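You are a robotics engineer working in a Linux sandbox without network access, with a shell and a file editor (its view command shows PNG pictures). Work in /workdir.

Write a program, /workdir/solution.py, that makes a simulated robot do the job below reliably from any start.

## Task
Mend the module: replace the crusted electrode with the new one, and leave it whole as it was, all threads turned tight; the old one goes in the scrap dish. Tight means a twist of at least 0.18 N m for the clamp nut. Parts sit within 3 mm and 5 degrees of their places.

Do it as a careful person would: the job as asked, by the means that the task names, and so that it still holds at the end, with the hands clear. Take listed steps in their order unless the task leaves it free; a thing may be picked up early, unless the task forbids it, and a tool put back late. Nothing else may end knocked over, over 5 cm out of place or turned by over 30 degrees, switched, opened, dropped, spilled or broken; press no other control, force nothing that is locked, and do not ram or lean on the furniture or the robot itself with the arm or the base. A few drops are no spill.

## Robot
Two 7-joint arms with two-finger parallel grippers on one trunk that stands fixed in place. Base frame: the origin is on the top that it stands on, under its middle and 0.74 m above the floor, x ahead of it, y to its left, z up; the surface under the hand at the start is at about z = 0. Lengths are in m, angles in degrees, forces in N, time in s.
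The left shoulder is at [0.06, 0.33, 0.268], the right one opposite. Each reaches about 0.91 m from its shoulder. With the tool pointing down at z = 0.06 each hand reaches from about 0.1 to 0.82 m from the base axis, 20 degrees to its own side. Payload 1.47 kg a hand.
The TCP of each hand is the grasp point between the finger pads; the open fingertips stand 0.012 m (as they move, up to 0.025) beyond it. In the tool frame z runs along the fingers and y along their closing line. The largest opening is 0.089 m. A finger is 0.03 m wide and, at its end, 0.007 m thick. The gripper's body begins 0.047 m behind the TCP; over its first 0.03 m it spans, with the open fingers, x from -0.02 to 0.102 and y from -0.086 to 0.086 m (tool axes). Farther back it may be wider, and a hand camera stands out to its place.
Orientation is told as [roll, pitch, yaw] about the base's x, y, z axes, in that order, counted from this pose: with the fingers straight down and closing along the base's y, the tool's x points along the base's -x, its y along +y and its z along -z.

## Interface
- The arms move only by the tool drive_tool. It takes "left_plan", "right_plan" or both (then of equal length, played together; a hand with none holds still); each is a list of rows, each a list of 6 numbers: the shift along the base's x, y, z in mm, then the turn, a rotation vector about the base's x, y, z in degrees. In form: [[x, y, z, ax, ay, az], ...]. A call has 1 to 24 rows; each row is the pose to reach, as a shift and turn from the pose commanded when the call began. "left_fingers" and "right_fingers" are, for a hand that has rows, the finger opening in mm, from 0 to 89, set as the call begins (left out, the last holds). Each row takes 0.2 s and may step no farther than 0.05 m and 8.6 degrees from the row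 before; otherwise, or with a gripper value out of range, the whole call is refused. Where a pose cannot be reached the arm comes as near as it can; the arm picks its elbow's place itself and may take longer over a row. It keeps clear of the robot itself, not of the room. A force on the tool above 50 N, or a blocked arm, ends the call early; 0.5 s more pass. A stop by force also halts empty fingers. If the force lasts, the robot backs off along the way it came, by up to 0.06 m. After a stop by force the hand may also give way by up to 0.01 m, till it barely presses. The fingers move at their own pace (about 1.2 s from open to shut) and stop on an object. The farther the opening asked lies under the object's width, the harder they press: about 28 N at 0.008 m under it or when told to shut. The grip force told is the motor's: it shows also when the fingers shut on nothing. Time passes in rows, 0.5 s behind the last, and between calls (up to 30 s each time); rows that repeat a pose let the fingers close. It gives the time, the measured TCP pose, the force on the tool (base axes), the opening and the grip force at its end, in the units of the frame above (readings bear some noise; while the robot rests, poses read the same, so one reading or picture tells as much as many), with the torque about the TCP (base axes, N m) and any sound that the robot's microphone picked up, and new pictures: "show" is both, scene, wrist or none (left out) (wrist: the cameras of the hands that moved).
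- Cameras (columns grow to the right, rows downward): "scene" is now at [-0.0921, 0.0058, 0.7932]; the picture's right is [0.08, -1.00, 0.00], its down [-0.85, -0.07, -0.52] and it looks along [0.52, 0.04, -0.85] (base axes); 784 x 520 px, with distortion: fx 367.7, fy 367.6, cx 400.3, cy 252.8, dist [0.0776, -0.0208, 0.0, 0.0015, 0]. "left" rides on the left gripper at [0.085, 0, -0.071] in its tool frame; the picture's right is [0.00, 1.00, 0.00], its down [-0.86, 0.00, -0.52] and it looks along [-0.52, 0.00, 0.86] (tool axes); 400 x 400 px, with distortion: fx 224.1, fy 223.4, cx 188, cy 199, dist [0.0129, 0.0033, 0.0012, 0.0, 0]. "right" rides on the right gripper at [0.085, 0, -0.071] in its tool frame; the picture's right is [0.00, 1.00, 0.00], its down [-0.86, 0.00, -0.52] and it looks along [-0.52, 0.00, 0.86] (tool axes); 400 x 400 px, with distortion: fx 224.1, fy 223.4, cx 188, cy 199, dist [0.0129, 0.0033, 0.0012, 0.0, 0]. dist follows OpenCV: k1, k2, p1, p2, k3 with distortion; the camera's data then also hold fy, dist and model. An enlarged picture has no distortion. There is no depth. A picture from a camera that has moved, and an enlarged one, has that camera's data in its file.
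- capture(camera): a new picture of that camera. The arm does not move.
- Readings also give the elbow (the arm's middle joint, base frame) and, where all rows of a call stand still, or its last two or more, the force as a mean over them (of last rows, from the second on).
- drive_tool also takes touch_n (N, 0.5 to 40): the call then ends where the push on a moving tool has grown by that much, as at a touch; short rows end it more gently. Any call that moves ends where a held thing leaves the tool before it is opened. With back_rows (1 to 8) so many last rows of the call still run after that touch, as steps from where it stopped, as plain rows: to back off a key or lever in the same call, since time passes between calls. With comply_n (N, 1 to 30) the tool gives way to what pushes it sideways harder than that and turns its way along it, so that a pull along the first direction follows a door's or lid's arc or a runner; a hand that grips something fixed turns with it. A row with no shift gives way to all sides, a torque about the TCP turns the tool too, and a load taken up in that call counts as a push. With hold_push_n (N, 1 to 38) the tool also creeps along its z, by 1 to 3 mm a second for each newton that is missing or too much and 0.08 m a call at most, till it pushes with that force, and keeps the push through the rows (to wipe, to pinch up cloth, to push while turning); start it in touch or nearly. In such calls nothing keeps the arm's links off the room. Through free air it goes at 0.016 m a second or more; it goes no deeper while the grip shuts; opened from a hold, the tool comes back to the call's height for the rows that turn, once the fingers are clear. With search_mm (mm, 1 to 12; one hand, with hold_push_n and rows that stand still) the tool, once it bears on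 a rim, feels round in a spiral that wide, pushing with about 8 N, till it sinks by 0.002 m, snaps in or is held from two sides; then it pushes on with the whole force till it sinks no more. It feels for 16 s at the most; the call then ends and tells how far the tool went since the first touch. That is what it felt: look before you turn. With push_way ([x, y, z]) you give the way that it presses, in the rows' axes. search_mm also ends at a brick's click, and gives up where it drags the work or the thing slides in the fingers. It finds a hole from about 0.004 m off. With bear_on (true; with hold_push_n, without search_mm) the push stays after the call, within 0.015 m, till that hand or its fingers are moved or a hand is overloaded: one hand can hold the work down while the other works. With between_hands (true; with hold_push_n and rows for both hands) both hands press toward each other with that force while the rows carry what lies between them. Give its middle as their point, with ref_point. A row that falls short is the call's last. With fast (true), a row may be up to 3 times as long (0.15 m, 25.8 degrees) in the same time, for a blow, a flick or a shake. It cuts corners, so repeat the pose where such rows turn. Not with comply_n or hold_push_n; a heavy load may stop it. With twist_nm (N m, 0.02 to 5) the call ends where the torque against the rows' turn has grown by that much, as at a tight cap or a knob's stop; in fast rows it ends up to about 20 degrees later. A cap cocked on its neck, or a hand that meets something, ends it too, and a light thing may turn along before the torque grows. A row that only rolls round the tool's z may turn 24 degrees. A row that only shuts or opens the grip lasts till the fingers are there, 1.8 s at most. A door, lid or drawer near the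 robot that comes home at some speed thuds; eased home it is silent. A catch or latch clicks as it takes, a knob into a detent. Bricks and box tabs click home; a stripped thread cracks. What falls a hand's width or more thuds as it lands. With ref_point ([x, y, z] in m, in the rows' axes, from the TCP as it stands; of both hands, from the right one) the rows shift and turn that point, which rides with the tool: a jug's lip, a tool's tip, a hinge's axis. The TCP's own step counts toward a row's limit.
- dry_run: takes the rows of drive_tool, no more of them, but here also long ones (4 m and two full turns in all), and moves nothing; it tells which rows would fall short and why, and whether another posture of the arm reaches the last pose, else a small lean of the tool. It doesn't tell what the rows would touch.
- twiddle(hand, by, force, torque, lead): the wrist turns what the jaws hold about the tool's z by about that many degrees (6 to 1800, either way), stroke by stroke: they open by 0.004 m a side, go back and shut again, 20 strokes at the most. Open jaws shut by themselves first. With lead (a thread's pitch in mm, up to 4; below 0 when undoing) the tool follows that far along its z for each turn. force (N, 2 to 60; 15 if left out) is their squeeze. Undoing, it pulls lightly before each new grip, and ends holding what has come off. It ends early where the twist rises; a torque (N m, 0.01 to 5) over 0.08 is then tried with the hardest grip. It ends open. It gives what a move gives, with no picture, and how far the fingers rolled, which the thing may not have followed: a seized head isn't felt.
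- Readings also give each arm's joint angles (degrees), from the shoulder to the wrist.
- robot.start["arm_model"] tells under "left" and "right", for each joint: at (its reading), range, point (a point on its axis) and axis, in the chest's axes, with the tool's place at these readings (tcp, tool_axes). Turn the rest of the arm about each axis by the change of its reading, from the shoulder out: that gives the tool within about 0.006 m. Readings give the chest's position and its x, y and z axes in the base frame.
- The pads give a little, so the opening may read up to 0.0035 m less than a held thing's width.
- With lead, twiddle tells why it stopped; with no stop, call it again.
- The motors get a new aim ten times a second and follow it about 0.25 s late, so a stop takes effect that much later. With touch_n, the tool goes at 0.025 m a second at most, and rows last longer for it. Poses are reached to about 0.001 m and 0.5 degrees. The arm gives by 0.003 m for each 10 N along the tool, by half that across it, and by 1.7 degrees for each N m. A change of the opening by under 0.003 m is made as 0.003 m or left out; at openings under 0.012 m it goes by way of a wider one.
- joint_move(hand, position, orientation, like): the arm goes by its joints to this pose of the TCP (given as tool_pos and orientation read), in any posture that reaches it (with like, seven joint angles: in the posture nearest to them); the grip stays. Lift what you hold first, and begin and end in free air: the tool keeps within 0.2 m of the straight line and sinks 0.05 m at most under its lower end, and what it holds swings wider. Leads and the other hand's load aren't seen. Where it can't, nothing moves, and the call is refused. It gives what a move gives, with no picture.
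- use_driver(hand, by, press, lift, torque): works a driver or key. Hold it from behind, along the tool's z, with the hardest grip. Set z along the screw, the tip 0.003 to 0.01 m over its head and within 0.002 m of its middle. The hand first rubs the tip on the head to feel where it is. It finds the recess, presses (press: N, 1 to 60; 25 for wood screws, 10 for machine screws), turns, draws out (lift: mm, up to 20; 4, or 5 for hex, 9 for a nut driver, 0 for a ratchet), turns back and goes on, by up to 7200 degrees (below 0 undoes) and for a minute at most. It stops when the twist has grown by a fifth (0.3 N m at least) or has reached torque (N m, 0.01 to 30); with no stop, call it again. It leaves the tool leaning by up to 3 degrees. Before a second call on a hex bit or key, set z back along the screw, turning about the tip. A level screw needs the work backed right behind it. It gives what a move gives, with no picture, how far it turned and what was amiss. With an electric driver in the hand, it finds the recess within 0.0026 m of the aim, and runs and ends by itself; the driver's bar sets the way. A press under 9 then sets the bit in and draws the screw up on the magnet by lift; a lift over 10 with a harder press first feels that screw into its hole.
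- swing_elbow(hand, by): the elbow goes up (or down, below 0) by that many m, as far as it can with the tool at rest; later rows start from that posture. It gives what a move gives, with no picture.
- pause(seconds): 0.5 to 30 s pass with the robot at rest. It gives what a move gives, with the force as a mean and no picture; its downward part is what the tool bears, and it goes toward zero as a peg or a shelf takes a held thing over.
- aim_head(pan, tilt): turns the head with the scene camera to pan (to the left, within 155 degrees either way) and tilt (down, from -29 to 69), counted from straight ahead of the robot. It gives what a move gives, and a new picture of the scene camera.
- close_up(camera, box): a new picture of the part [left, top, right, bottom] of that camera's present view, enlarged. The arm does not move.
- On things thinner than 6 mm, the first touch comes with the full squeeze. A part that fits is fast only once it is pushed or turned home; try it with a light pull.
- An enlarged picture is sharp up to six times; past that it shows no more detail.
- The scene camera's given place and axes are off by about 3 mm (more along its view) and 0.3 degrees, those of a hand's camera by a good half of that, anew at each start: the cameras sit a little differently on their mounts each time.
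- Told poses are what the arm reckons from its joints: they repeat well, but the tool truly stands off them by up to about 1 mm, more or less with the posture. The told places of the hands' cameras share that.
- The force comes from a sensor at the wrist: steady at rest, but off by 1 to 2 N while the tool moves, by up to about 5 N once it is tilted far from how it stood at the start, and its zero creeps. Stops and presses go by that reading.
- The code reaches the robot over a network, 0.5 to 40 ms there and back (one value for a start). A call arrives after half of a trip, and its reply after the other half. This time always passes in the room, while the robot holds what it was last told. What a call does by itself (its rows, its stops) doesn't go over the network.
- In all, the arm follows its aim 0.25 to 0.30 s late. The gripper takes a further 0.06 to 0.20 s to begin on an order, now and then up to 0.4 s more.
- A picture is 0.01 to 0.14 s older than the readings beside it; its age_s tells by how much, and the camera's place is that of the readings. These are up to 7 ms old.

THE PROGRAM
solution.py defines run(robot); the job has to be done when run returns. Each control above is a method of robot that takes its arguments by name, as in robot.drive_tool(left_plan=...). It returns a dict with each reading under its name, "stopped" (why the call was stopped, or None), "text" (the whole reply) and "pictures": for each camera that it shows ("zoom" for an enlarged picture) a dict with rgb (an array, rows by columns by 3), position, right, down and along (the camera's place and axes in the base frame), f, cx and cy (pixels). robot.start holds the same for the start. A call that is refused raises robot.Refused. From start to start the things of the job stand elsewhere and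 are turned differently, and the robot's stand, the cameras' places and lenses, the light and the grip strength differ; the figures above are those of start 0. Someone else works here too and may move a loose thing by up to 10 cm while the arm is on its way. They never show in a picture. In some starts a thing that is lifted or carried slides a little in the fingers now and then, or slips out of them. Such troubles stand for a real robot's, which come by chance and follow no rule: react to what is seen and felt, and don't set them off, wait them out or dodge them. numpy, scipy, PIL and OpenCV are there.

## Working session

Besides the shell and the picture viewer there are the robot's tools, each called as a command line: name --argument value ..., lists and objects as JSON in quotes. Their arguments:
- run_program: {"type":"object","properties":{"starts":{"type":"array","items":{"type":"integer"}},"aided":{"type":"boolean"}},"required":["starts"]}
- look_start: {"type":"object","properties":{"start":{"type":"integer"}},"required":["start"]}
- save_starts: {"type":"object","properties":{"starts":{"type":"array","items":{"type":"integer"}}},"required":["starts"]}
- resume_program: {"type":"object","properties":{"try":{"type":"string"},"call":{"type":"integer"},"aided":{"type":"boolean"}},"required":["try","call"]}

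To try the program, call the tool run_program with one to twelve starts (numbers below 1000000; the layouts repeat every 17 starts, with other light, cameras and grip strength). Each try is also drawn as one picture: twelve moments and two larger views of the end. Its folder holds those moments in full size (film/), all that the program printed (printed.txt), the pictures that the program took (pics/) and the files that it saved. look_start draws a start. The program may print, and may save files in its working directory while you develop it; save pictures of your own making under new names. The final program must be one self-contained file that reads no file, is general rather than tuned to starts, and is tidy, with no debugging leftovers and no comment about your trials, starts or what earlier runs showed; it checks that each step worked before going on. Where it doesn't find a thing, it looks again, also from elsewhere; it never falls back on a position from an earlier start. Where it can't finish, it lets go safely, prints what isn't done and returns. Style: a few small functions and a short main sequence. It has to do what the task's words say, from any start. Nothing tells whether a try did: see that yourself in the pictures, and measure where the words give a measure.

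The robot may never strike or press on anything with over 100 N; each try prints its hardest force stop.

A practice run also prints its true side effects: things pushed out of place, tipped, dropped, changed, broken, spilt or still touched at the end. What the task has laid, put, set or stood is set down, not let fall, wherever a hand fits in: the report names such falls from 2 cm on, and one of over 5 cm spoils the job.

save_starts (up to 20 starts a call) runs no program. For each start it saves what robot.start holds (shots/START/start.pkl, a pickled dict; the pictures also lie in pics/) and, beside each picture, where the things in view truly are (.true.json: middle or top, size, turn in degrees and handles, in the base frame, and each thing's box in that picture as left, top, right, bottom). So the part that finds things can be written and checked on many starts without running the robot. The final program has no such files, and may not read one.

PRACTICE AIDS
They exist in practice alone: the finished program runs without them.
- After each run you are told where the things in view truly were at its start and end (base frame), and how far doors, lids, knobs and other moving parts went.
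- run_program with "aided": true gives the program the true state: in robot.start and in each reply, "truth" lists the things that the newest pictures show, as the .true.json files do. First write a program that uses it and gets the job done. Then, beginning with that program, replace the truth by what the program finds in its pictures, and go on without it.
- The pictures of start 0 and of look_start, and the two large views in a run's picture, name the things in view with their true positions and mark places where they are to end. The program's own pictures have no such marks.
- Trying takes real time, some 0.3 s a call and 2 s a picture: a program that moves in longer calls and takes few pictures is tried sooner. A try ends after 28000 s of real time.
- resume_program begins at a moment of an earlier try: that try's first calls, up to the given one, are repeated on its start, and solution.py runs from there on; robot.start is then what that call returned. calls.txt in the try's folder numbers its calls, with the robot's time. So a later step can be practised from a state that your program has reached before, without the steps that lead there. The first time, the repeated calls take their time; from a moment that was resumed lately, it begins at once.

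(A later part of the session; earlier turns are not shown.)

```bash
cd /workdir && cat src/b_vision.py
```

```text
# ---------------------------------------------------------------- vision

ON_BENCH = np.array([0.01, 0.01, 0, 0, 0, 0.2])  # how far a fit may shift (m) and turn (radians) a part
SLIDING = np.array([0.0003, 0.0003, 0.01, 0, 0, 0.005])  # the same for a part in the fingers
MOUNT = np.array([0.002, 0.002, 0.002, 0.004, 0.004, 0.004])  # and for a camera on its mount
WIDE = (8, 6, 5, 4, 3, 2, 1, 0.6, 0.6)


class View:
    """A picture, with its colours relative to the bench, and the camera that took it."""

    def __init__(self, picture, correction=np.eye(4), tool=None):
        self.tool = tool  # the pose of the hand that the camera rides on
        axes = np.array([picture["right"], picture["down"], picture["along"]]).T
        self.camera = frame(picture["position"], Rotation.from_matrix(axes).as_matrix()) @ correction
        self.focal = np.array([picture["f"], picture.get("fy", picture["f"])])
        self.centre = np.array([picture["cx"], picture["cy"]])
        self.distortion = picture.get("dist", np.zeros(5))
        rgb = picture["rgb"].astype(np.float32)
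        grey = rgb.mean(2)
        low, high = np.percentile(grey, [45, 90])
        self.rgb = rgb / np.median(rgb[(grey >= low) & (grey <= high)], axis=0)

    def local(self, points):
        return (points - self.camera[:3, 3]) @ self.camera[:3, :3]

    def pixels(self, local):
        k1, k2, p1, p2, k3 = self.distortion
        ray, skew = local[..., :2] / np.maximum(local[..., 2:], 1e-3), np.array([p2, p1])
        r2 = np.minimum((ray * ray).sum(-1, keepdims=True), 2.5)
        ray = ray * (1 + r2 * (k1 + r2 * (k2 + r2 * k3)) + 2 * (ray @ skew)[..., None]) + r2 * skew
        return ray * self.focal + self.centre

    def project(self, points):
        return self.pixels(self.local(points))

    def sample(self, pixels, image=None):
        """The picture's (or a like image's) values at some pixels; NaN outside it."""
        pixels = pixels.astype(np.float32)
        return cv2.remap(self.rgb if image is None else image, pixels[..., 0], pixels[..., 1],
                         cv2.INTER_LINEAR, borderValue=(np.nan,) * 3)


def outline(view, pose, corners, count=48):
    """Points along a convex solid's silhouette, their pixels and the outward normals there."""
    order = cv2.convexHull(view.project(apply(pose, corners)).astype(np.float32), returnPoints=False)[:, 0]
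    starts, sides = corners[order], corners[np.roll(order, -1)] - corners[order]
    lengths = np.linalg.norm(sides, axis=1) + 1e-9
    run = (np.arange(count) + 0.5) / count * lengths.sum()
    side = np.searchsorted(np.cumsum(lengths), run)
    along = (sides / lengths[:, None])[side]
    points = starts[side] + along * (run - (np.cumsum(lengths) - lengths)[side])[:, None]
    pixels = view.project(apply(pose, points))
    tangent = view.project(apply(pose, points + 1e-3 * along)) - pixels
    return points, pixels, tangent[:, ::-1] * [1, -1] / (np.linalg.norm(tangent, axis=1)[:, None] + 1e-9)


def edges(view, pixels, normals, span, cue):
    """How far along each normal the cue's edge lies (pixels), and how clear it is (0 to 1)."""
    ticks = np.linspace(-1, 1, 33)
    offsets, half = ticks * span[:, None], np.maximum(span[:, None] / 6, 0.7)
    inner, outer = (view.sample(pixels[:, None] + (offsets + side)[..., None] * normals[:, None])
                    for side in (-half, half))
    step = np.nan_to_num(np.abs(inner - outer).mean(-1) if cue is None else (inner - outer) @ cue)
    best = np.argmax(step * (1 - 0.3 * ticks ** 2), axis=1)[:, None]
    peak = np.take_along_axis(step, best, 1)
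    weight = np.maximum(step - 0.6 * peak, 0) * (np.abs(np.arange(33) - best) <= 8)
    return (weight * offsets).sum(1) / (weight.sum(1) + 1e-9), np.clip(peak[:, 0] / 0.06 - 0.3, 0, 1)


def fit(views, marks, guess, freedom=ON_BENCH, mount=np.zeros(6), spans=WIDE[2:]):
    """Pull the marks' silhouettes onto the edges in the views, searching within narrowing spans (mm).

    Gives the pose, the share of each mark's outline that was found, and the camera's correction.
    """
    stiffness, shift = np.maximum(np.r_[freedom, mount], 1e-7) ** -2, np.zeros(12)
    for span in spans:
        pose, tilt = guess @ nudge(shift[:6]), np.linalg.inv(nudge(shift[6:]))
        normal, rhs, found = np.diag(stiffness), -stiffness * shift, []
        for view in views:
            for corners, cue in marks:
                points, _, normals = outline(view, pose, corners)
                local = apply(tilt, view.local(apply(pose, points)))
                pixels, per_mm = view.pixels(local), view.focal[0] * 1e-3 / np.maximum(local[:, 2], 0.02)
                reach = np.maximum(span * per_mm, 1.5)
                error, clear = edges(view, pixels, normals, reach, cue)
                pull = np.stack([((view.pixels(local + 1e-5 * axis) - pixels) * normals).sum(1)
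                                 for axis in np.eye(3)], 1) * 1e5
                own = pull @ view.camera[:3, :3].T @ pose[:3, :3]
                slope = np.c_[own, np.cross(points, own), -pull, np.cross(pull, local)]
                weight = clear / (1 + (error / reach * (1.5 if span > 2 else 3)) ** 2)
                normal, rhs = normal + slope.T @ (slope * weight[:, None]), rhs + slope.T @ (weight * error)
                found.append((clear * (np.abs(error) < np.maximum(0.7, 0.5 * per_mm))).mean())
        shift = shift + np.linalg.solve(normal, rhs)
    return guess @ nudge(shift[:6]), np.reshape(found, (len(views), -1)).mean(0), nudge(shift[6:])


def level_grid(centre, radius, cell, z=0.0):
    ticks = np.arange(-radius, radius, cell)
    return np.stack(np.meshgrid(centre[0] + ticks, centre[1] + ticks, [z], indexing="ij"), -1)[:, :, 0]


def guesses(view, marks, centre, radius, z=0.0, count=5):
    """The poses near a point, upright at height z, at which the marks' colours match best."""
    marks = [(corners, cue) for corners, cue in marks if cue is not None]
    size = max(np.linalg.norm(corners[:, :2], axis=1).max() for corners, _ in marks)
    cell = max(0.002, (radius + size) / 230)
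    half, grid = int(size / cell) + 3, level_grid(centre, radius + size, cell, z)
    layers = []
    for corners, cue in marks:
        rgb = view.sample(view.project(grid + [0, 0, corners[:, 2].max()]))
        image = np.nan_to_num(np.minimum(rgb, 1) @ cue + 1 if cue == DARK else
                              np.clip(rgb @ cue / (rgb.mean(-1) + 0.15), 0, 1)).astype(np.float32)
        layers.append(image - cv2.GaussianBlur(image, (0, 0), 0.006 / cell))
    best, best_yaw = np.zeros(grid.shape[:2]), np.zeros(grid.shape[:2])
    for yaw in np.arange(0, 360, np.degrees(2 * cell / size)):
        score = 0
        for (corners, _), layer in zip(marks, layers):
            stencil = np.zeros((2 * half + 1,) * 2, np.float32)
            polygon = np.round((apply(at(yaw=yaw), corners)[:, 1::-1] / cell + half) * 16).astype(np.int32)
            cv2.fillConvexPoly(stencil, cv2.convexHull(polygon), 1, shift=4)
            ideal = (stencil * (stencil - cv2.GaussianBlur(stencil, (0, 0), 0.006 / cell, borderType=0))).sum()
            score = score + np.sqrt(np.maximum(cv2.filter2D(layer, -1, stencil / ideal), 0))
        best, best_yaw = np.maximum(best, score), np.where(score > best, yaw, best_yaw)
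    best[np.linalg.norm(grid[..., :2] - centre[:2], axis=-1) > radius] = 0
    peaks = np.argwhere((best == ndimage.maximum_filter(best, int(0.03 / cell))) & (best > 0.25 * len(marks)))
    peaks = sorted(map(tuple, peaks), key=lambda peak: -best[peak])[:count]
    return [at(*grid[peak], best_yaw[peak]) for peak in peaks]


def find(view, marks, centre, radius, z=0.0):
    """Where the marks may be near a point: (share of the outline found, pose), best first."""
    fits = [fit([view], marks, guess @ at(yaw=yaw))
            for guess in guesses(view, marks, centre, radius, z) for yaw in (0, 90)]
    return sorted(((found.mean(), pose) for pose, found, _ in fits), key=lambda hit: -hit[0])


def find_leaflet(view, near):
    """The pose at which the leaflet's stand covers the beige area near a point best; None if none does."""
    rgb = cv2.blur(view.rgb, (3, 3))
    tint = (rgb @ YELLOW / (rgb.mean(2) + 0.1)).astype(np.float32)
    tint -= np.nanpercentile(view.sample(view.project(level_grid(near, 0.3, 0.01)), tint), 35)
    beige = np.clip((tint - 0.032) / 0.02, -1, 1)[::2, ::2]

    def misfit(x):
        pose, area = at(x[0], x[1], yaw=x[2]), np.zeros(beige.shape, np.uint8)
        for face in (LEAFLET_FOOT, LEAFLET_SHEET):
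            cv2.fillConvexPoly(area, np.round(view.project(apply(pose, face)) * 8).astype(np.int32), 1, shift=4)
        return -beige[area > 0].sum() if np.linalg.norm(x[:2] - near[:2]) < 0.55 else 0

    starts = sorted((np.array([*point[:2], yaw]) for point in level_grid(near, 0.48, 0.06).reshape(-1, 3)
                     for yaw in range(0, 360, 20)), key=misfit)
    fits = [optimize.minimize(misfit, x, method="Nelder-Mead",
                              options={"initial_simplex": x + np.eye(4, 3) * [0.04, 0.04, 12]})
            for x in starts[:20]]
    best = min(fits, key=lambda result: result.fun)
    return at(best.x[0], best.x[1], yaw=best.x[2]) if best.fun < -500 else None


class BenchMap:
    """From the scene picture: how much bare bench there is around a point, and where walls rise from it."""

    CELL, RADIUS, CENTRE = 0.005, 0.9, np.array([0.35, 0.0])

    def __init__(self, view, known, on_bench):
        """known: balls around what hides the bench; on_bench: places that are surely on it."""
        grid = level_grid(self.CENTRE, self.RADIUS, self.CELL)
        pixels, shadow = view.project(grid), np.zeros(view.rgb.shape[:2], np.float32)
        for centre, radius, depth in zip(view.project(known[:, :3]), known[:, 3], view.local(known[:, :3])[:, 2]):
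            if depth > 0.15:
                cv2.circle(shadow, centre.astype(int), int(1.3 * radius * view.focal[0] / depth) + 2, 1, -1)
        seen = view.sample(pixels, shadow) == 0
        rgb = np.nan_to_num(view.sample(pixels, cv2.GaussianBlur(view.rgb, (0, 0), 1.2)))
        grey = rgb.mean(2) + 0.05
        plain = seen & (ndimage.morphological_gradient(np.log(grey), 3) < 0.09) & (np.ptp(rgb, axis=2) < 0.12 * grey)
        close = np.any([np.linalg.norm(grid - pose[:3, 3], axis=2) < 0.18 for pose in on_bench], axis=0)
        level = np.median(grey[close & plain])
        regions, count = ndimage.label(ndimage.binary_opening(plain, iterations=6))
        light = np.r_[False, ndimage.median(grey, regions, np.arange(count) + 1) > 0.72 * level][regions]
        across_seams, _ = ndimage.label(ndimage.distance_transform_edt(~light) < 3.7)
        bench = light & np.isin(across_seams, across_seams[close & light])
        self.bench, self.rgb, self.seen = bench, rgb, seen  # DEV
        self.bare = ndimage.distance_transform_edt(bench) * self.CELL
        top = np.r_[grid[bench], known[known[:, 2] < 0.05, :3]][:, :2].astype(np.float32)
        corners = cv2.approxPolyDP(cv2.convexHull(top), 0.012, True)[:, 0]
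        outline = cv2.fillConvexPoly(np.zeros(bench.shape, np.uint8), np.transpose(self.cells(corners)[::-1]), 1)
        self.inland = ndimage.distance_transform_edt(outline) * self.CELL
        self.walls = [[-1, 0, 0.26]]  # outward normal and distance; what lies behind the robot is not seen
        for start, end in zip(corners, np.roll(corners, -1, 0)):
            length = np.linalg.norm(end - start)
            outward = (end - start)[::-1] * [1, -1] / length
            beyond = self.cells(np.linspace(start, end, 40)[:, None] + np.linspace(0.04, 0.2, 8)[:, None] * outward)
            shades = rgb[beyond][seen[beyond]].max(1)
            if length > 0.3 and len(shades) > 60 and np.percentile(shades, 35) > 0.72 * level:
                self.walls.append([*outward, outward @ start + 0.02])

    def to_wall(self, points):
        walls = np.array(self.walls)
        return (walls[:, 2] - points[:, :2] @ walls[:, :2].T).min(1)

    def rule_out(self, place):
        self.bare = np.minimum(self.bare, self.distance_to(place[None, :3, 3]) - 0.03)

    def cells(self, points):
        cells = ((points[..., :2] - self.CENTRE + self.RADIUS) / self.CELL + 0.5).astype(int)
        return tuple(np.moveaxis(np.clip(cells, 0, len(self.bare) - 1), -1, 0))

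    def read(self, layer, points):
        return layer[self.cells(points)]

    def distance_to(self, shapes):
        """A layer with the level distance to some small balls."""
        empty = np.ones(self.bare.shape, bool)
        empty[self.cells(shapes)] = False
        return ndimage.distance_transform_edt(empty) * self.CELL - 0.008
```

```bash
cd /workdir && cat src/c_arm.py src/d_plan.py
```

```text
# ---------------------------------------------------------------- arms

# Balls around the hand in its own frame: fingers, linkages, camera, body.
HAND = np.array([[0, 0.022, 0.006, 0.018], [0, -0.022, 0.006, 0.018], [0, 0.035, -0.024, 0.024],
                 [0, -0.035, -0.024, 0.024], [0, 0.055, -0.072, 0.032], [0, -0.055, -0.072, 0.032],
                 [0.078, 0.03, -0.076, 0.03], [0.078, -0.03, -0.076, 0.03], [0.04, 0, -0.08, 0.034],
                 [0.06, 0, -0.115, 0.035], [0, 0, -0.1, 0.053], [0, 0, -0.15, 0.053]])
FINGERTIP = 0.025  # beyond the TCP


class Arm:
    """One arm: its readings, its kinematics and its plain moves."""

    def __init__(self, robot, side, readings):
        self.robot, self.side, self.readings = robot, side, readings
        model = readings["arm_model"][side]
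        chest = frame(readings["chest position"], np.array(readings["chest axes"]).T)
        self.zero, self.limits = np.array(model["at"]), np.array(model["range"])
        self.points, self.axes = apply(chest, model["point"]), np.array(model["axis"]) @ chest[:3, :3].T
        self.tool = chest @ frame(model["tcp"], Rotation.from_matrix(np.array(model["tool_axes"]).T).as_matrix())
        self.shoulder = at(*self.chain(np.zeros(7))[0][1])
        outward = np.sign(self.shoulder[1, 3])
        self.home = at(0.36, 0.3 * outward, 0.45, -90 * outward) @ DOWN
        self.correction = np.eye(4)  # of the hand camera's told place
        self.load, self.hold = None, None  # the part in the fingers, and its pose in the tool's frame
        self.mishaps = []  # tool poses that it failed to reach
        self.at_home = np.r_[self.body(self.solve(self.home)), [[*self.shoulder[:2, 3], z, 0.08] for z in (0.2, 0.27)]]

    def read(self, name):
        return np.array(self.readings[f"{self.side}_{name}"])

    @property
    def pose(self):
        turn = Rotation.from_euler("xyz", self.read("orientation"), degrees=True).as_matrix()
        return frame(self.read("tool_pos"), turn) @ DOWN

    @property
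    def joints(self):
        return self.read("joint angles")

    @property
    def hang(self):
        """How far the fingertips, or what they hold, reach under the TCP."""
        return max(FINGERTIP, self.pose[2, 3] - apply(self.pose @ self.hold, self.load.shape[:, :3])[:, 2].min() + 0.006
                   if self.load else 0)

    def chain(self, joints):
        """The joints' places and axes and the tool's pose at some joint angles."""
        turns = Rotation.from_rotvec(self.axes * np.radians(joints - self.zero)[:, None]).as_matrix()
        link, points, axes = np.eye(4), [], []
        for point, axis, turn in zip(self.points, self.axes, turns):
            points.append(apply(link, point))
            axes.append(link[:3, :3] @ axis)
            link = link @ frame(point - turn @ point, turn)
        return np.array(points), np.array(axes), link @ self.tool

    def solve(self, goal, start=None):
        """Joint angles for a tool pose, or None: with the elbow up, or as rows lead there from a posture."""
        x, y = (goal - self.shoulder)[:2, 3]
        bearing, sense = np.degrees(np.arctan2(y, x)), np.sign(self.axes[0, 2])
        bend, roll = np.clip(215 - 220 * np.hypot(x, y), 50, 165), wrap(yaw_of(goal) - bearing - 180)
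        joints = np.array([sense * bearing, 115 - bend, 0, bend, 0, 65, -sense * roll]) if start is None else start
        for _ in range(25):
            points, axes, tool = self.chain(joints)
            error = difference(tool, goal) * np.repeat([1, np.radians(0.3)], 3)
            if np.linalg.norm(error) < 1e-4:
                return joints if self.slack(joints) > 2 else None
            jacobian = np.r_[np.cross(axes, tool[:3, 3] - points).T, 0.3 * axes.T]
            jacobian[:, 2] *= start is not None
            step = np.degrees(jacobian.T @ np.linalg.solve(jacobian @ jacobian.T + 1e-5 * np.eye(6), error))
            joints = joints + step / max(1, np.abs(step).max() / 20)
        return None

    def slack(self, joints):
        """Degrees left to the nearest joint stop or to the outstretched elbow."""
        return min((joints - self.limits[:, 0]).min(), (self.limits[:, 1] - joints).min(), joints[3] - 32)

    def within_reach(self, goal):
        """The goal, drawn toward the middle of the arm's reach as far as is needed."""
        distance = apart(goal, self.shoulder)
        way = (goal - self.shoulder)[:2, 3] / distance * np.sign(0.42 - distance)
        for shift in np.arange(0, 0.3, 0.015):
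            for yaw in (0, 12, -12):
                pose = at(*way * shift) @ goal @ at(yaw=yaw)
                if self.solve(pose) is not None:
                    return pose
        raise Setback(f"the {self.side} arm cannot get there")

    def body(self, joints):
        """Balls around the arm from the upper arm on, the hand and what it holds."""
        points, axes, tool = self.chain(joints)
        forearm = axes[4] * ((points[3] - points[5]) @ axes[4])
        links = [[*(points[1] + points[2]) / 2, 0.062], [*points[2], 0.065], [*points[3], 0.075]]
        links += [[*points[5] + share * forearm, 0.055] for share in (0.8, 0.6, 0.4, 0.2, 0)]
        links += [[*tool[:3, 3] - back * tool[:3, 2], 0.05] for back in (0.2, 0.25)]
        load = moved(tool @ self.hold, self.load.shape) if self.load else np.zeros((0, 4))
        return np.r_[links, moved(tool, HAND), load]

    def call(self, control, **arguments):
        """Use a control; gives why it stopped early, if it did."""
        try:
            reply = getattr(self.robot, control)(**arguments)
        except self.robot.Refused as refusal:
            raise Blocked(f"{control} was refused: {refusal}") from None
        self.readings.update(reply)
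        if self.load and self.read("finger_gap") < self.load.width - 0.006:
            part, self.load = self.load, None
            part.pose = at(*(self.pose @ self.hold)[:2, 3], yaw=yaw_of(self.pose @ self.hold))
            raise Setback(f"the {part.name} slipped out of the fingers")
        return reply["stopped"]

    def drive(self, rows, **options):
        """Rows of shifts (m) and rotation vectors (degrees) from the pose last commanded."""
        plan = (np.reshape(rows, (-1, 6)) * np.repeat([1000, 1], 3)).tolist()
        return self.call("drive_tool", **{f"{self.side}_plan": plan}, **options)

    def shift(self, change, step=0.02, turn=8, **options):
        count = int(min(24, max(np.linalg.norm(change[:3]) / step, np.linalg.norm(change[3:]) / turn) + 1))
        return self.drive(np.outer(np.arange(1, count + 1) / count, change), **options)

    def move(self, goal, step=0.02, **options):
        return self.shift(difference(self.pose, goal), step, **options)

    def lift(self, height, step=0.02, **options):
        return self.shift([0, 0, height, 0, 0, 0], step, **options)

    def spin(self, angle, rise=0.0, **options):
        return self.shift([0, 0, rise, 0, 0, angle], turn=23, **options)

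    def settle(self, goal):
        """Trim the last fraction of a millimetre, in free air."""
        for _ in range(3):
            error = difference(self.pose, goal)
            log("   settle", change(goal, self.pose))  # DEV
            if np.linalg.norm(error[:2]) < 0.0004 and abs(error[2]) < 0.0008 and np.linalg.norm(error[3:]) < 0.4:
                break
            self.shift(0.6 * error)

    def fingers(self, opening):
        self.drive(np.zeros(6), **{f"{self.side}_fingers": 1000 * opening})

    def swing(self, joints):
        """Go to a posture by the joints; with a load in short, gentle stages."""
        path = [self.chain(between)[2][:3, 3] for between in np.linspace(self.joints, joints, 6)]
        stages = int(np.linalg.norm(np.diff(path, axis=0), axis=1).sum() / (0.12 if self.load else 0.45)) + 1
        for stage in np.linspace(self.joints, joints, stages + 1)[1:]:
            goal = self.chain(stage)[2]
            angles = Rotation.from_matrix((goal @ DOWN)[:3, :3]).as_euler("xyz", degrees=True)
            stopped = self.call("joint_move", hand=self.side, position=goal[:3, 3].tolist(),
                                orientation=angles.tolist(), like=stage.tolist())
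            if stopped or np.linalg.norm(difference(self.pose, goal)[:3]) > 0.01:
                raise Blocked(f"the {self.side} arm fell short: {stopped}")

    def look(self):
        reply = self.robot.capture(camera=self.side)
        self.readings["truth"] = reply.get("truth")  # DEV
        return View(reply["pictures"][self.side], self.correction, self.pose)


# ---------------------------------------------------------------- the bench, and planning on it

TRUNK = np.array([[-0.01, 0, z, 0.055 if z < 0.1 else 0.04] for z in np.arange(0.03, 0.6, 0.04)])
CLEAR_Z = 0.175  # a hand or its load is clear of all loose parts above this height
ROOMY = 0.03  # a clearance past which more does not matter


class Bench:
    """The robot's arms and all that is known of the things before them."""

    def __init__(self, robot):
        self.robot, self.readings = robot, dict(robot.start)
        self.arms = [Arm(robot, side, self.readings) for side in ("left", "right")]
        self.module, self.cover, self.bar, self.dish = make_module(), make_cover(), make_bar(), make_dish()
        self.nuts = [make_nut(-0.088), make_nut(0.088)]
        self.old = make_electrode("crusted electrode", RED, -0.028)
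        self.new = make_electrode("new electrode", RED, -0.028, seated=False)
        self.others = [make_electrode("electrode", cue, x) for cue, x in ((YELLOW, -0.056), (GREEN, 0), (BLUE, 0.028))]
        self.parts = [self.module, self.cover, self.bar, self.dish, *self.nuts, self.old, self.new]
        bases = [[*arm.shoulder[:2, 3], z, 0.068] for arm in self.arms for z in (0.03, 0.08, 0.13)]
        self.stands = np.r_[TRUNK, bases]
        self.map, self.worker = None, None

    def other(self, arm):
        return self.arms[1 - self.arms.index(arm)]

    def pose_of(self, part):
        return self.module.pose @ part.seat if part.seated else part.pose

    def marks_of(self, part):
        """What a camera sees of a part; of the module, also of what shows of the parts in it."""
        if part is not self.module:
            return part.marks
        shown = [self.cover, *self.nuts] if self.bar.seated else self.others
        return part.marks + [(apply(inner.seat, inner.marks[0][0]), inner.marks[0][1]) for inner in shown if inner.seated]

    def things(self, ignore=()):
        """Balls that fill the things on the bench. What is in the module is ignored with it."""
        ignore = [*ignore, *(arm.load for arm in self.arms)]
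        return np.concatenate([moved(self.pose_of(part), part.shape) for part in self.parts
                               if (self.module if part.seated else part).pose is not None
                               and part not in ignore and not (part.seated and self.module in ignore)] + [np.zeros((0, 4))])

    def obstacles(self, arm, ignore=()):
        return np.r_[self.things(ignore), self.stands, self.other(arm).at_home]

    def clearance(self, arm, joints, obstacles):
        body = arm.body(joints)
        to_things = (cdist(body[:, :3], obstacles[:, :3]) - obstacles[:, 3]).min(1)
        gaps = np.minimum(to_things, self.map.to_wall(body) if self.map else 1) - body[:, 3]
        return min(gaps.min(), (body[:10, 2] - body[:10, 3]).min(), ROOMY)

    def ease(self, arm, joints, obstacles):
        """How good a posture is: its clearance, less if the joints are near their ends."""
        return -1.0 if joints is None else min(self.clearance(arm, joints, obstacles), 0.002 * arm.slack(joints))


def hover(arm, pose, hang=0.0):
    """A pose over the given one at which the hand and its load are clear of the loose parts."""
    return arm.within_reach(at(z=max(0, CLEAR_Z + max(hang, arm.hang) - pose[2, 3])) @ pose)


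def travel(bench, arm, goal):
    """Go through free air to a pose, by the lowest way that keeps clear of everything."""
    other = bench.other(arm)
    if apart(other.pose, other.home) > 0.01 and goal is not arm.home:
        travel(bench, other, other.home)
    obstacles, start, end = bench.obstacles(arm), arm.joints, arm.solve(goal)

    def risk(route):
        samples = [joints for a, b in zip([start] + route, route)
                   for joints in np.linspace(a, b, int(np.abs(b - a).max() / 6) + 4)[1:]]
        gaps = np.array([bench.clearance(arm, joints, obstacles) for joints in samples])
        return ((1 - gaps / ROOMY) ** 3).mean() + 5 * max(0, 1 - gaps.min() / 0.015) ** 2

    def by_way_of(height):
        ups = [at(z=height - pose[2, 3]) @ pose for pose in (arm.pose, goal) if pose[2, 3] < height - 0.01]
        return [arm.solve(arm.within_reach(pose)) for pose in ups] + [end]

    routes = [(risk([end]), [end])]
    for height in (0.26, 0.32, 0.38, 0.44, 0.5):
        if routes[-1][0] > 0.05 * len(routes):
            route = by_way_of(height)
            routes.append((risk(route) + 0.03 * len(routes), route))
    log("travel", arm.side, [round(r, 2) for r, _ in routes])  # DEV
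    try:
        for joints in min(routes, key=lambda option: option[0])[1]:
            arm.swing(joints)
    except Blocked:
        arm.mishaps.append(goal)
        raise


def grips(part, leaning=False):
    """Tool poses, in a part's frame, at which the fingers can take it."""
    if leaning:
        return [at(z=part.grip_z - FINGERTIP, yaw=yaw + skew) @ at(-part.sink * lean, z=0.015 * abs(lean), pitch=pitch)
                @ at(z=FINGERTIP) @ DOWN for yaw in (0, 90, 180, 270) for skew in (0, 15, -15)
                for pitch in (0, 20, -20, 33, -33, 45, -45) for lean in [np.sin(np.radians(pitch))]]
    return [at(z=part.grip_z, yaw=yaw) @ DOWN for yaw in range(0, 360, 30 if part.round else 180)]


def ease_at(bench, arm, pose, obstacles, hang=0.0):
    """How well an arm can come down to a tool pose; less where it has failed before."""
    joints = arm.solve(pose)
    ease = bench.ease(arm, joints, obstacles)
    if ease > -0.02:
        above = arm.solve(hover(arm, pose, hang))
        ease = min(ease, *(bench.clearance(arm, between, obstacles) for between in (above, (above + joints) / 2)))
    return ease - 0.012 * sum(apart(pose, failed) < 0.06 and np.linalg.norm(difference(pose, failed)[3:]) < 25
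                              for failed in arm.mishaps)


def best_pose(bench, arm, poses, ignore, hang=0.0):
    """Of some tool poses, the easiest for an arm (the least turn decides among equals), and its ease."""
    obstacles = bench.obstacles(arm, ignore)
    eases = [ease_at(bench, arm, pose, obstacles, hang) for pose in poses]
    turns = [abs(wrap(yaw_of(pose) - yaw_of(arm.pose))) for pose in poses]
    best = np.argmax(np.array(eases) - 1e-5 * np.array(turns))
    return poses[best], eases[best]


def ease_over(bench, arm, part, pose, ignore):
    """How well an arm can hold a part from straight above at a pose."""
    return best_pose(bench, arm, [pose @ grip for grip in grips(part)], [part, *ignore], part.grip_z)[1]


def stroke_range(bench, arm, part):
    """Tool yaws (low, middle, high) through which the hand can turn over a part; it sets out from the middle."""
    place, obstacles = bench.pose_of(part)[:3, 3] + [0, 0, part.grip_z], bench.obstacles(arm, [bench.module])

    def farthest(middle, step, least):
        joints, reached = None, middle
        for yaw in middle + step * np.arange(14):
            joints = arm.solve(at(*place, yaw) @ DOWN, joints)
            if bench.ease(arm, joints, obstacles) < least:
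                break
            reached = yaw
        return reached

    x, y = place[:2] - arm.shoulder[:2, 3]
    for least in (0.018, 0.01, 0.003):
        ranges = [(farthest(middle, -10, least), middle, farthest(middle, 10, least))
                  for middle in np.degrees(np.arctan2(y, x)) + 180 + np.array([0, 50, -50, 100, -100])]
        widest = max(ranges, key=lambda yaws: round(yaws[2] - yaws[0]))
        if widest[2] - widest[0] > 100:
            break
    return widest


def merit(bench, arm):
    """How well an arm is placed for the work on the module, and for the ways to and from it."""
    work = min(ease_over(bench, arm, part, bench.pose_of(part), [bench.module]) for part in (bench.cover, *bench.nuts))
    if work < 0.005:
        return work - 1
    strokes = [np.ptp(stroke_range(bench, arm, nut)) for nut in bench.nuts]
    errands = [ease_over(bench, arm, bench.new, part.pose, [part]) for part in (bench.new, bench.dish)]
    _, way = free_place(bench, arm, arm, bench.cover, np.linalg.inv(grips(bench.cover)[0]))
    return min(work, 0.02) + 5e-5 * min(strokes) + 0.004 * sum(ease > 0.008 for ease in errands) - 0.025 * way


def free_place(bench, arm, taker, part, hold):
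    """A bare place where an arm can set a part down and the taker can have it again, and the cost of going there."""
    points = level_grid(arm.shoulder[:2, 3], 0.66, 0.02).reshape(-1, 3)
    points = points[(bench.map.read(bench.map.bare, points) > 0.02) & (points[:, 0] > 0.05)]
    places = np.array([at(*point, yaw) for yaw in range(0, 360, 20) for point in points])
    length, width = np.ptp(part.shape[:, :2], axis=0) + 0.012
    spine = places[:, None, :3, 3] + np.linspace(-0.5, 0.5, 7)[:, None] * (length - width) * places[:, None, :3, 0]
    things, elbow_room = bench.things()[:, :3], apply(bench.pose_of(bench.new), disc(1.7 * part.height, 0))
    bare, inland, spare = (bench.map.read(layer, spine).min(1) - width / 2 for layer in (
        bench.map.bare, bench.map.inland, bench.map.distance_to(np.r_[things, elbow_room])))
    turn = np.abs(wrap(np.degrees(np.arctan2(places[:, 1, 0], places[:, 0, 0])) - yaw_of(arm.pose @ hold)))
    way = np.linspace(places[:, :3, 3], bench.module.pose[:3, 3], 12)
    behind = bench.map.read(bench.map.distance_to(things[things[:, 2] > CLEAR_Z]), way).min(0) < 0.04
    cost = np.linalg.norm(way[0] - way[-1], axis=1) + 4e-4 * turn + 0.3 * behind + np.maximum(0.2 - inland, 0)
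    order, obstacles = np.argsort(cost), bench.obstacles(arm)
    for care, limit in ((1, 0.35), (0.7, 0.5), (0.7, np.inf), (0.4, np.inf)):
        fits = (cost < limit) & (bare > care * 0.03) & (spare > care * (0.05 + 0.5 * part.height))
        for index in order[fits[order]]:
            if (all(0.22 + 0.1 * care < apart(places[index], each.shoulder) < 0.68 for each in (arm, taker))
                    and ease_at(bench, arm, places[index] @ np.linalg.inv(hold), obstacles, part.grip_z) > care * 0.028
                    and ease_over(bench, taker, part, places[index], []) > care * 0.028):
                return places[index], cost[index]
    raise Setback(f"there is no room to set the {part.name} down")
```

```bash
cd /workdir && cat src/e_job.py
```

```text
# ---------------------------------------------------------------- finding things

SURE, LIKELY = 0.8, 0.45  # shares of an outline that must be found


def aim_head(bench, pan):
    return View(bench.robot.aim_head(pan=pan, tilt=62)["pictures"]["scene"])


def sightings(bench, view, part, centre, radius):
    """Where a part may stand in a view, best first, leaving out the places of the other things."""
    taken = bench.things([part])
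    return [(share, pose) for share, pose in find(view, bench.marks_of(part), centre, radius)
            if share > LIKELY and not (cdist([pose[:2, 3]], taken[:, :2]) < 0.014).any()]


def hunt(bench, part, views=()):
    """Search the whole bench for a part: in the views given, then with the head and the hands turned."""
    def more_views():
        yield views
        for pan in (0, 45, -45, 100, -100):
            for arm in bench.arms:
                travel(bench, arm, arm.within_reach(at(z=-0.04) @ arm.home @ at(yaw=pan)))
            yield [aim_head(bench, pan), *(arm.look() for arm in bench.arms)]

    for batch in more_views():
        hits = [hit for view in batch for hit in sightings(bench, view, part, BenchMap.CENTRE, 0.68)]
        log("hunt", part.name, ["%.2f %.3f %.3f" % (s, *p[:2, 3]) for s, p in sorted(hits, key=lambda h: -h[0])[:6]])  # DEV
        if hits and max(share for share, _ in hits) > (0.7 if part is bench.new else LIKELY):
            return relocate(part, max(hits, key=lambda hit: hit[0])[1])
    raise Setback(f"the {part.name} is nowhere to be seen")


def relocate(part, pose):
    """Note a part's new pose; all parts look alike from both ends, so it keeps its direction."""
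    reversed_ = part.pose is not None and abs(wrap(yaw_of(pose) - yaw_of(part.pose))) > 90
    part.pose = pose @ at(yaw=180 * reversed_)


def survey(bench):
    """Raise the hands out of the way, find everything and choose the arm for the work."""
    for arm in bench.arms:
        arm.lift(0.43 - arm.pose[2, 3], 0.04)
    for arm in bench.arms:
        arm.swing(arm.solve(arm.home))
    views = [aim_head(bench, 0), *(arm.look() for arm in bench.arms)]
    hunt(bench, bench.module, views)
    stand = find_leaflet(views[0], bench.module.pose[:3, 3])
    bench.parts += [] if stand is None else [make_leaflet(stand)]
    hunt(bench, bench.dish, views)
    hunt(bench, bench.new, views)
    known = np.concatenate([bench.things(), bench.stands[bench.stands[:, 2] < 0.3], *(arm.at_home for arm in bench.arms)])
    bench.map = BenchMap(views[0], known, [bench.module.pose, bench.dish.pose, at(0.13, 0.13), at(0.13, -0.13)])
    bench.worker = max(bench.arms, key=lambda arm: merit(bench, arm))
    log("worker", bench.worker.side)  # DEV


def locate(bench, arm, part):
    """Find a part again with the hand's camera; someone may have moved it."""
    view, part = arm.look(), bench.module if part.seated else part
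    pose, found, _ = fit([view], bench.marks_of(part), part.pose)
    hits = [(found.mean(), pose)]
    if found.mean() < SURE:
        hits += sightings(bench, view, part, part.pose[:3, 3], 0.13)
    share, pose = max(hits, key=lambda hit: hit[0])
    log("locate", part.name, found.round(2), round(share, 2), change(part.pose, pose), against_truth(part, pose))  # DEV
    if share > LIKELY:
        relocate(part, pose)
    else:
        hunt(bench, part)
    return view


def look_over(bench, arm, part, choose):
    """Hover over the tool pose that `choose` gives, and follow the part until that pose stays put."""
    for _ in range(5):
        goal = choose()
        travel(bench, arm, hover(arm, goal))
        here = arm.pose
        view = locate(bench, arm, part)
        error = difference(goal, choose())
        if apart(here, arm.pose) < 0.002 and np.linalg.norm(error[:3]) < 0.02 and np.linalg.norm(error[3:]) < 20:
            return view
    raise Setback(f"the {part.name} is not where it is looked for")


def look_at_module(bench, arm):
    """Find the module with the hand crosswise over it, so that what it holds hides little."""
    spots = [at(z=0.19, yaw=yaw) @ DOWN @ at(-0.075) for yaw in (90, 270)]
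    return look_over(bench, arm, bench.module, lambda: best_pose(
        bench, arm, [hover(arm, bench.module.pose @ spot) for spot in spots], [bench.module])[0])


def calibrate(bench):
    """Learn how the worker's camera really sits, from views of the module with the wrist turned."""
    arm, module, views = bench.worker, bench.module, []
    low, _, high = stroke_range(bench, arm, bench.cover)
    for z, yaw in zip((0.26, 0.205, 0.26, 0.205), np.linspace(low, high, 4)):
        travel(bench, arm, arm.within_reach(at(*module.pose[:2, 3], z, yaw) @ DOWN))
        views.append(arm.look())
    pose, found, correction = fit(views, bench.marks_of(module), module.pose, mount=MOUNT, spans=WIDE)
    log("calibrate", found.round(2), change(np.eye(4), correction), against_truth(module, pose))  # DEV
    if found.mean() < 0.6:
        hunt(bench, module)
        raise Setback("the views of the module do not agree")
    module.pose, arm.correction = pose, arm.correction @ correction


def find_direction(bench):
    """The open module's ends differ only by the colours of the electrodes."""
    view, module = look_at_module(bench, bench.worker), bench.module
    fits = [fit([view], bench.marks_of(module), module.pose @ at(yaw=yaw)) for yaw in (0, 180)]
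    log("direction", [found.round(2) for _, found, _ in fits])  # DEV
    if fits[1][1].mean() > fits[0][1].mean():
        for electrode in (bench.old, bench.new, *bench.others):
            electrode.seat = at(-2 * electrode.seat[0, 3]) @ electrode.seat


# ---------------------------------------------------------------- taking and placing

def lower_to(arm, goal):
    """Go to a pose among things, slowly enough to stop at a touch."""
    if arm.move(goal, 0.005, touch_n=6) or np.linalg.norm((arm.pose - goal)[:3, 3]) > 0.004:
        arm.mishaps.append(goal)
        raise Setback(f"the {arm.side} hand touched something on its way down")


def close_on(arm, part, squeeze=0.012):
    """Shut the fingers on a part and make sure that it is between them."""
    arm.fingers(part.width - squeeze)
    part.round or log("gap", part.name, arm.read("finger_gap"), arm.read("grasp_force"), arm.read("contact_force"))  # DEV
    if not part.width - 0.004 < arm.read("finger_gap") < part.width + 0.002:
        raise Setback(f"the fingers missed the {part.name}")


def see_hold(arm, view, freedom=SLIDING):
    """Note how the held part lies in the fingers in a view."""
    pose, found, _ = fit([view], arm.load.marks, view.tool @ arm.hold, freedom, spans=WIDE[2 * (freedom is ON_BENCH):])
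    log("hold", arm.load.name, found.round(2), change(arm.hold, np.linalg.inv(view.tool) @ pose), held(arm))  # DEV
    if found.mean() > 0.4:
        arm.hold = np.linalg.inv(view.tool) @ pose


def pick_up(arm, part, pose):
    """With the fingers shut on a part that stands at a pose: note how it lies in them, and draw it up."""
    part.pose, part.seated = pose, False
    x, _, z = (np.linalg.inv(arm.pose) @ pose)[:3, 3]
    yaw = yaw_of(arm.pose) + (0 if part.round else 90 * round((yaw_of(pose) - yaw_of(arm.pose)) / 90))
    arm.load, arm.hold = part, np.linalg.inv(arm.pose) @ at(*apply(arm.pose, [x, 0, z]), yaw)
    see_hold(arm, arm.look(), ON_BENCH)
    rise(arm)


def take(bench, arm, part, leaning=False):
    def best_grip():
        poses = [bench.pose_of(part) @ grip for grip in grips(part, leaning)]
        return best_pose(bench, arm, poses, [bench.module if part.seated else part], part.grip_z)[0]

    arm.fingers(part.width + 0.03)
    look_over(bench, arm, part, best_grip)
    grip, back = np.linalg.inv(bench.pose_of(part)) @ best_grip(), at(z=part.grip_z - part.height - 0.04)
    lower_to(arm, bench.pose_of(part) @ grip @ back)
    locate(bench, arm, part)
    if apart(arm.pose, bench.pose_of(part) @ grip @ back) > 0.015:
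        raise Setback(f"the {part.name} has moved")
    arm.move(bench.pose_of(part) @ grip @ back)
    lower_to(arm, bench.pose_of(part) @ grip)
    arm.settle(bench.pose_of(part) @ grip)
    log("at grip", change(bench.pose_of(part) @ grip, arm.pose))  # DEV
    close_on(arm, part)
    pick_up(arm, part, bench.pose_of(part))


def let_go(arm):
    part, arm.load = arm.load, None
    part.pose = at(*(arm.pose @ arm.hold)[:2, 3], part.pose[2, 3], yaw_of(arm.pose @ arm.hold))
    arm.fingers(part.width + 0.012)


def rise(arm):
    """Draw the hand up, straight at first, until it is clear of the loose parts."""
    if arm.pose[2, 3] < CLEAR_Z + arm.hang - 0.005:
        arm.lift(0.025, 0.008)
        arm.move(hover(arm, arm.pose), 0.015)


def set_down(bench, arm, place):
    """Lower what the hand holds until it stands at a place, and let go."""
    goal = place @ np.linalg.inv(arm.hold)
    travel(bench, arm, hover(arm, goal))
    arm.move(at(z=0.07) @ goal, 0.005, touch_n=6) or arm.move(at(z=0.012) @ goal, 0.005, touch_n=4)
    touched = arm.move(at(z=-0.008) @ goal, 0.002, touch_n=3)
    log("set_down", arm.load.name, bool(touched), change(goal, arm.pose))  # DEV
    if not touched or arm.pose[2, 3] > goal[2, 3] + 0.018:
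        bench.map.rule_out(place)
        raise Setback(f"the {arm.load.name} finds no rest there")
    arm.load.pose = place
    let_go(arm)
    rise(arm)


def park(bench, arm, taker):
    set_down(bench, arm, free_place(bench, arm, taker, arm.load, arm.hold)[0])


def fetch(bench, arm, part):
    """Take a part afresh, from straight above; if it stands too awkwardly for that, move it first."""
    for holder in bench.arms:
        if holder.load:
            park(bench, holder, arm)
    if not part.seated and ease_over(bench, arm, part, part.pose, []) < 0.008:
        poses = [part.pose @ grip for grip in grips(part, leaning=True)]
        helper = max(bench.arms, key=lambda each: best_pose(bench, each, poses, [part], part.grip_z)[1] + 0.003 * (each is arm))
        take(bench, helper, part, leaning=True)
        park(bench, helper, arm)
    take(bench, arm, part)


def work_in(arm, goal):
    """Lower a held part into its seat, feeling for it if it catches; True once it is down."""
    def down():
        log("work_in", arm.load.name, change(goal, arm.pose), arm.read("contact_force"))  # DEV
        return arm.pose[2, 3] < goal[2, 3] + 0.0012

    arm.move(at(z=-0.003) @ goal, 0.002, touch_n=3)
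    if not down():
        arm.drive(np.zeros((3, 6)), hold_push_n=5, search_mm=3)
    if not down():
        sway = np.sin(np.arange(1, 25) * np.pi / 6)
        arm.drive(np.outer(sway, [0, 0, 0, 0, 0, 1.2]), hold_push_n=6)
    return down()


def insert(bench, arm, part, entry):
    """Put the held part into the module; it begins to go in at `entry` over where it comes to rest."""
    see_hold(arm, look_at_module(bench, arm))
    turns = range(0, 360, 30) if part.round else (0, 180) if part is bench.new else (0,)
    goal, _ = best_pose(bench, arm, [bench.module.pose @ part.seat @ at(yaw=yaw) @ np.linalg.inv(arm.hold)
                                     for yaw in turns], [bench.module])
    travel(bench, arm, hover(arm, goal))
    lower_to(arm, at(z=max(entry + 0.004, 0.03)) @ goal)
    arm.settle(at(z=entry + 0.003) @ goal)
    if not work_in(arm, goal):
        raise Setback(f"the {part.name} does not go in")
    let_go(arm)
    part.seated = True
    rise(arm)


# ---------------------------------------------------------------- the nuts

OPEN, SOFT, HARD = 0.008, 0.006, 0.018  # finger openings over and under a nut's width


def straddle(bench, arm, nut, sense):
    """Bring the open fingers round a nut, the wrist's axis on its stud, ready to turn it.

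    `sense` is 1 for undoing and -1 for doing up. Gives the yaw at which a stroke begins, and its angle.
    """
    arm.fingers(nut.width + 0.03)
    look_at_module(bench, arm)
    yaws = stroke_range(bench, arm, nut)[::sense]
    if np.ptp(yaws) < 50:
        raise Setback("there is no room to turn the nut")
    pose = bench.pose_of(nut)
    above = at(*pose[:2, 3], pose[2, 3] + 0.05, yaws[1]) @ DOWN
    travel(bench, arm, hover(arm, above))
    lower_to(arm, above)
    views = [arm.look()]
    arm.spin(yaws[0] - yaws[1])
    seen, found, _ = fit(views + [arm.look()], nut.marks, pose, ON_BENCH + [0, 0, 0.003, 0, 0, 0])
    log("straddle", np.round(yaws), found.round(2), change(pose, seen))  # DEV
    if found[0] < LIKELY:
        raise Setback("the nut is not on its stud")
    bench.module.pose = at(*(seen - pose)[:2, 3]) @ bench.module.pose
    nut.seat[2, 3] = np.clip(seen[2, 3], NUT_DOWN, NUT_FREE)
    arm.fingers(nut.width + OPEN)
    lower_to(arm, stroke_start(bench, nut, yaws[0]))
    arm.settle(stroke_start(bench, nut, yaws[0]))
    return yaws[0], yaws[2] - yaws[0]


def stroke_start(bench, nut, yaw):
    return at(*bench.pose_of(nut)[:3, 3], yaw) @ grips(nut)[0]


def turn_nut(bench, arm, nut, stroke, squeeze, **options):
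    """Grip a nut and turn it through a stroke, following its thread; gives the angle if it stopped early."""
    close_on(arm, nut, squeeze)
    height = np.clip(nut.seat[2, 3] + PITCH * stroke / 360, NUT_DOWN, NUT_FREE)
    stopped = arm.spin(stroke, 0 if "hold_push_n" in options else height - nut.seat[2, 3], **options)
    nut.seat[2, 3] = height
    log("stroke", change(stroke_start(bench, nut, yaw_of(arm.pose)), arm.pose), "%.1f" % (1000 * (height - NUT_DOWN)), arm.read("contact_force"), twist(arm), stopped and stopped[:40])  # DEV
    return stopped


def wind_back(bench, arm, nut, yaw, stroke):
    """Let go of a nut and return to the beginning of the stroke; gives the angle that it took."""
    turned = stroke / 2 + wrap(yaw_of(arm.pose) - yaw - stroke / 2)
    arm.fingers(nut.width + OPEN)
    arm.spin(-turned)
    if np.linalg.norm(difference(arm.pose, stroke_start(bench, nut, yaw))[:3]) > 0.0009:
        arm.settle(stroke_start(bench, nut, yaw))
    return turned


def unscrew(bench, arm, nut):
    """Turn a nut off its stud, stroke by stroke, and lift it."""
    yaw, stroke = straddle(bench, arm, nut, 1)
    for count in range(int(3600 / stroke)):
        at_top = nut.seat[2, 3] >= NUT_FREE
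        turn_nut(bench, arm, nut, stroke, HARD if at_top or not count else SOFT)
        if at_top:
            start = arm.pose
            if not arm.lift(0.004, 0.001, touch_n=2.5):
                return pick_up(arm, nut, arm.pose @ np.linalg.inv(grips(nut)[0]))
            log("tug", count, arm.read("contact_force"))  # DEV
            arm.move(start)
        wind_back(bench, arm, nut, yaw, stroke)
    raise Setback("the nut does not come off")


def twist(arm):
    return arm.read("wrist_torque")[2]


def run_down(bench, arm, nut):
    """Turn a nut that sits on the start of its thread down to the bar."""
    yaw, stroke = straddle(bench, arm, nut, -1)
    turned, expected = 0, 360 * (nut.seat[2, 3] - NUT_DOWN) / PITCH
    while turned < expected + 1100:
        stopped = turn_nut(bench, arm, nut, stroke, SOFT, twist_nm=0.1, **({"hold_push_n": 3} if turned < 300 else {}))
        turned -= wind_back(bench, arm, nut, yaw, stroke)
        if stopped and turned > expected - 700:
            log("down", turned, expected)  # DEV
            nut.seat[2, 3] = NUT_DOWN
            return
        if stopped:
            break
    raise Setback("the nut does not run down its thread")


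def tighten(arm, nut):
    """Turn a nut that is down, a little at a time, until it is tight."""
    rest = twist(arm)
    close_on(arm, nut, HARD)
    for _ in range(25):
        arm.spin(-2)
        if twist(arm) - rest > TIGHT:
            log("tight", _, twist(arm), rest, arm.read("contact_force"))  # DEV
            arm.fingers(nut.width + OPEN)
            return rise(arm)
    raise Setback("the nut does not get tight")


# ---------------------------------------------------------------- the job

def take_off(bench, part):
    arm = bench.worker
    if part.seated:
        (unscrew if part.round else take)(bench, arm, part)
    if arm.load:
        park(bench, arm, arm)


def scrap(bench, part):
    def spots(arm):
        return [bench.dish.pose @ at(x, y, 0.004, yaw) @ np.linalg.inv(arm.hold if arm.load else np.linalg.inv(grips(part)[0]))
                for x, y in ((0, 0), (0.012, 0), (-0.012, 0)) for yaw in range(0, 360, 45)]

    if part.seated:
        fetch(bench, bench.worker, part)
    arm = max(bench.arms, key=lambda each: best_pose(bench, each, spots(each), [bench.dish])[1] + 0.025 * bool(each.load))
    if not arm.load:
        fetch(bench, arm, part)
    look_over(bench, arm, bench.dish, lambda: best_pose(bench, arm, spots(arm), [bench.dish])[0] @ at(-0.04))
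    set_down(bench, arm, best_pose(bench, arm, spots(arm), [bench.dish])[0] @ arm.hold)


def put_on(bench, part, entry):
    fetch(bench, bench.worker, part)
    insert(bench, bench.worker, part, entry)


def do_up(bench, nut):
    run_down(bench, bench.worker, nut)
    tighten(bench.worker, nut)


def withdraw(bench):
    for arm in bench.arms:
        travel(bench, arm, arm.home)


def back_off(bench):
    """After a setback, get the hands clear of what they were at."""
    for arm in bench.arms:
        if not arm.load:
            arm.fingers(min(0.089, arm.read("finger_gap") + 0.01))
        rise(arm)


def attempt(bench, step, *arguments):
    """Do a step; after a setback, get clear and try it again."""
    for tries_left in range(3, -1, -1):
        try:
            return step(bench, *arguments)
        except Setback as setback:
            log("SETBACK", setback)  # DEV
            back_off(bench)
            if not tries_left:
                raise


def run(robot):
    bench = Bench(robot)
    watch(bench)  # DEV
    steps = [("find the parts", survey), ("measure the module", calibrate),
             ("take the cover off", take_off, bench.cover),
             *(("take a nut off", take_off, nut) for nut in bench.nuts),
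             ("take the bar off", take_off, bench.bar), ("find the crusted electrode", find_direction),
             ("scrap the crusted electrode", scrap, bench.old), ("fit the new electrode", put_on, bench.new, 0.022),
             ("put the bar on", put_on, bench.bar, 0.023),
             *(step for nut in bench.nuts for step in (("put a nut on", put_on, nut, 0.005), ("tighten it", do_up, nut))),
             ("put the cover on", put_on, bench.cover, 0.008), ("draw the hands back", withdraw)]
    for done, (name, *step) in enumerate(steps):
        log("==", name)  # DEV
        try:
            attempt(bench, *step)
        except Setback as setback:
            print(f"Stopped because {setback}. Not done:", ", ".join(step[0] for step in steps[done:]))
            return
```

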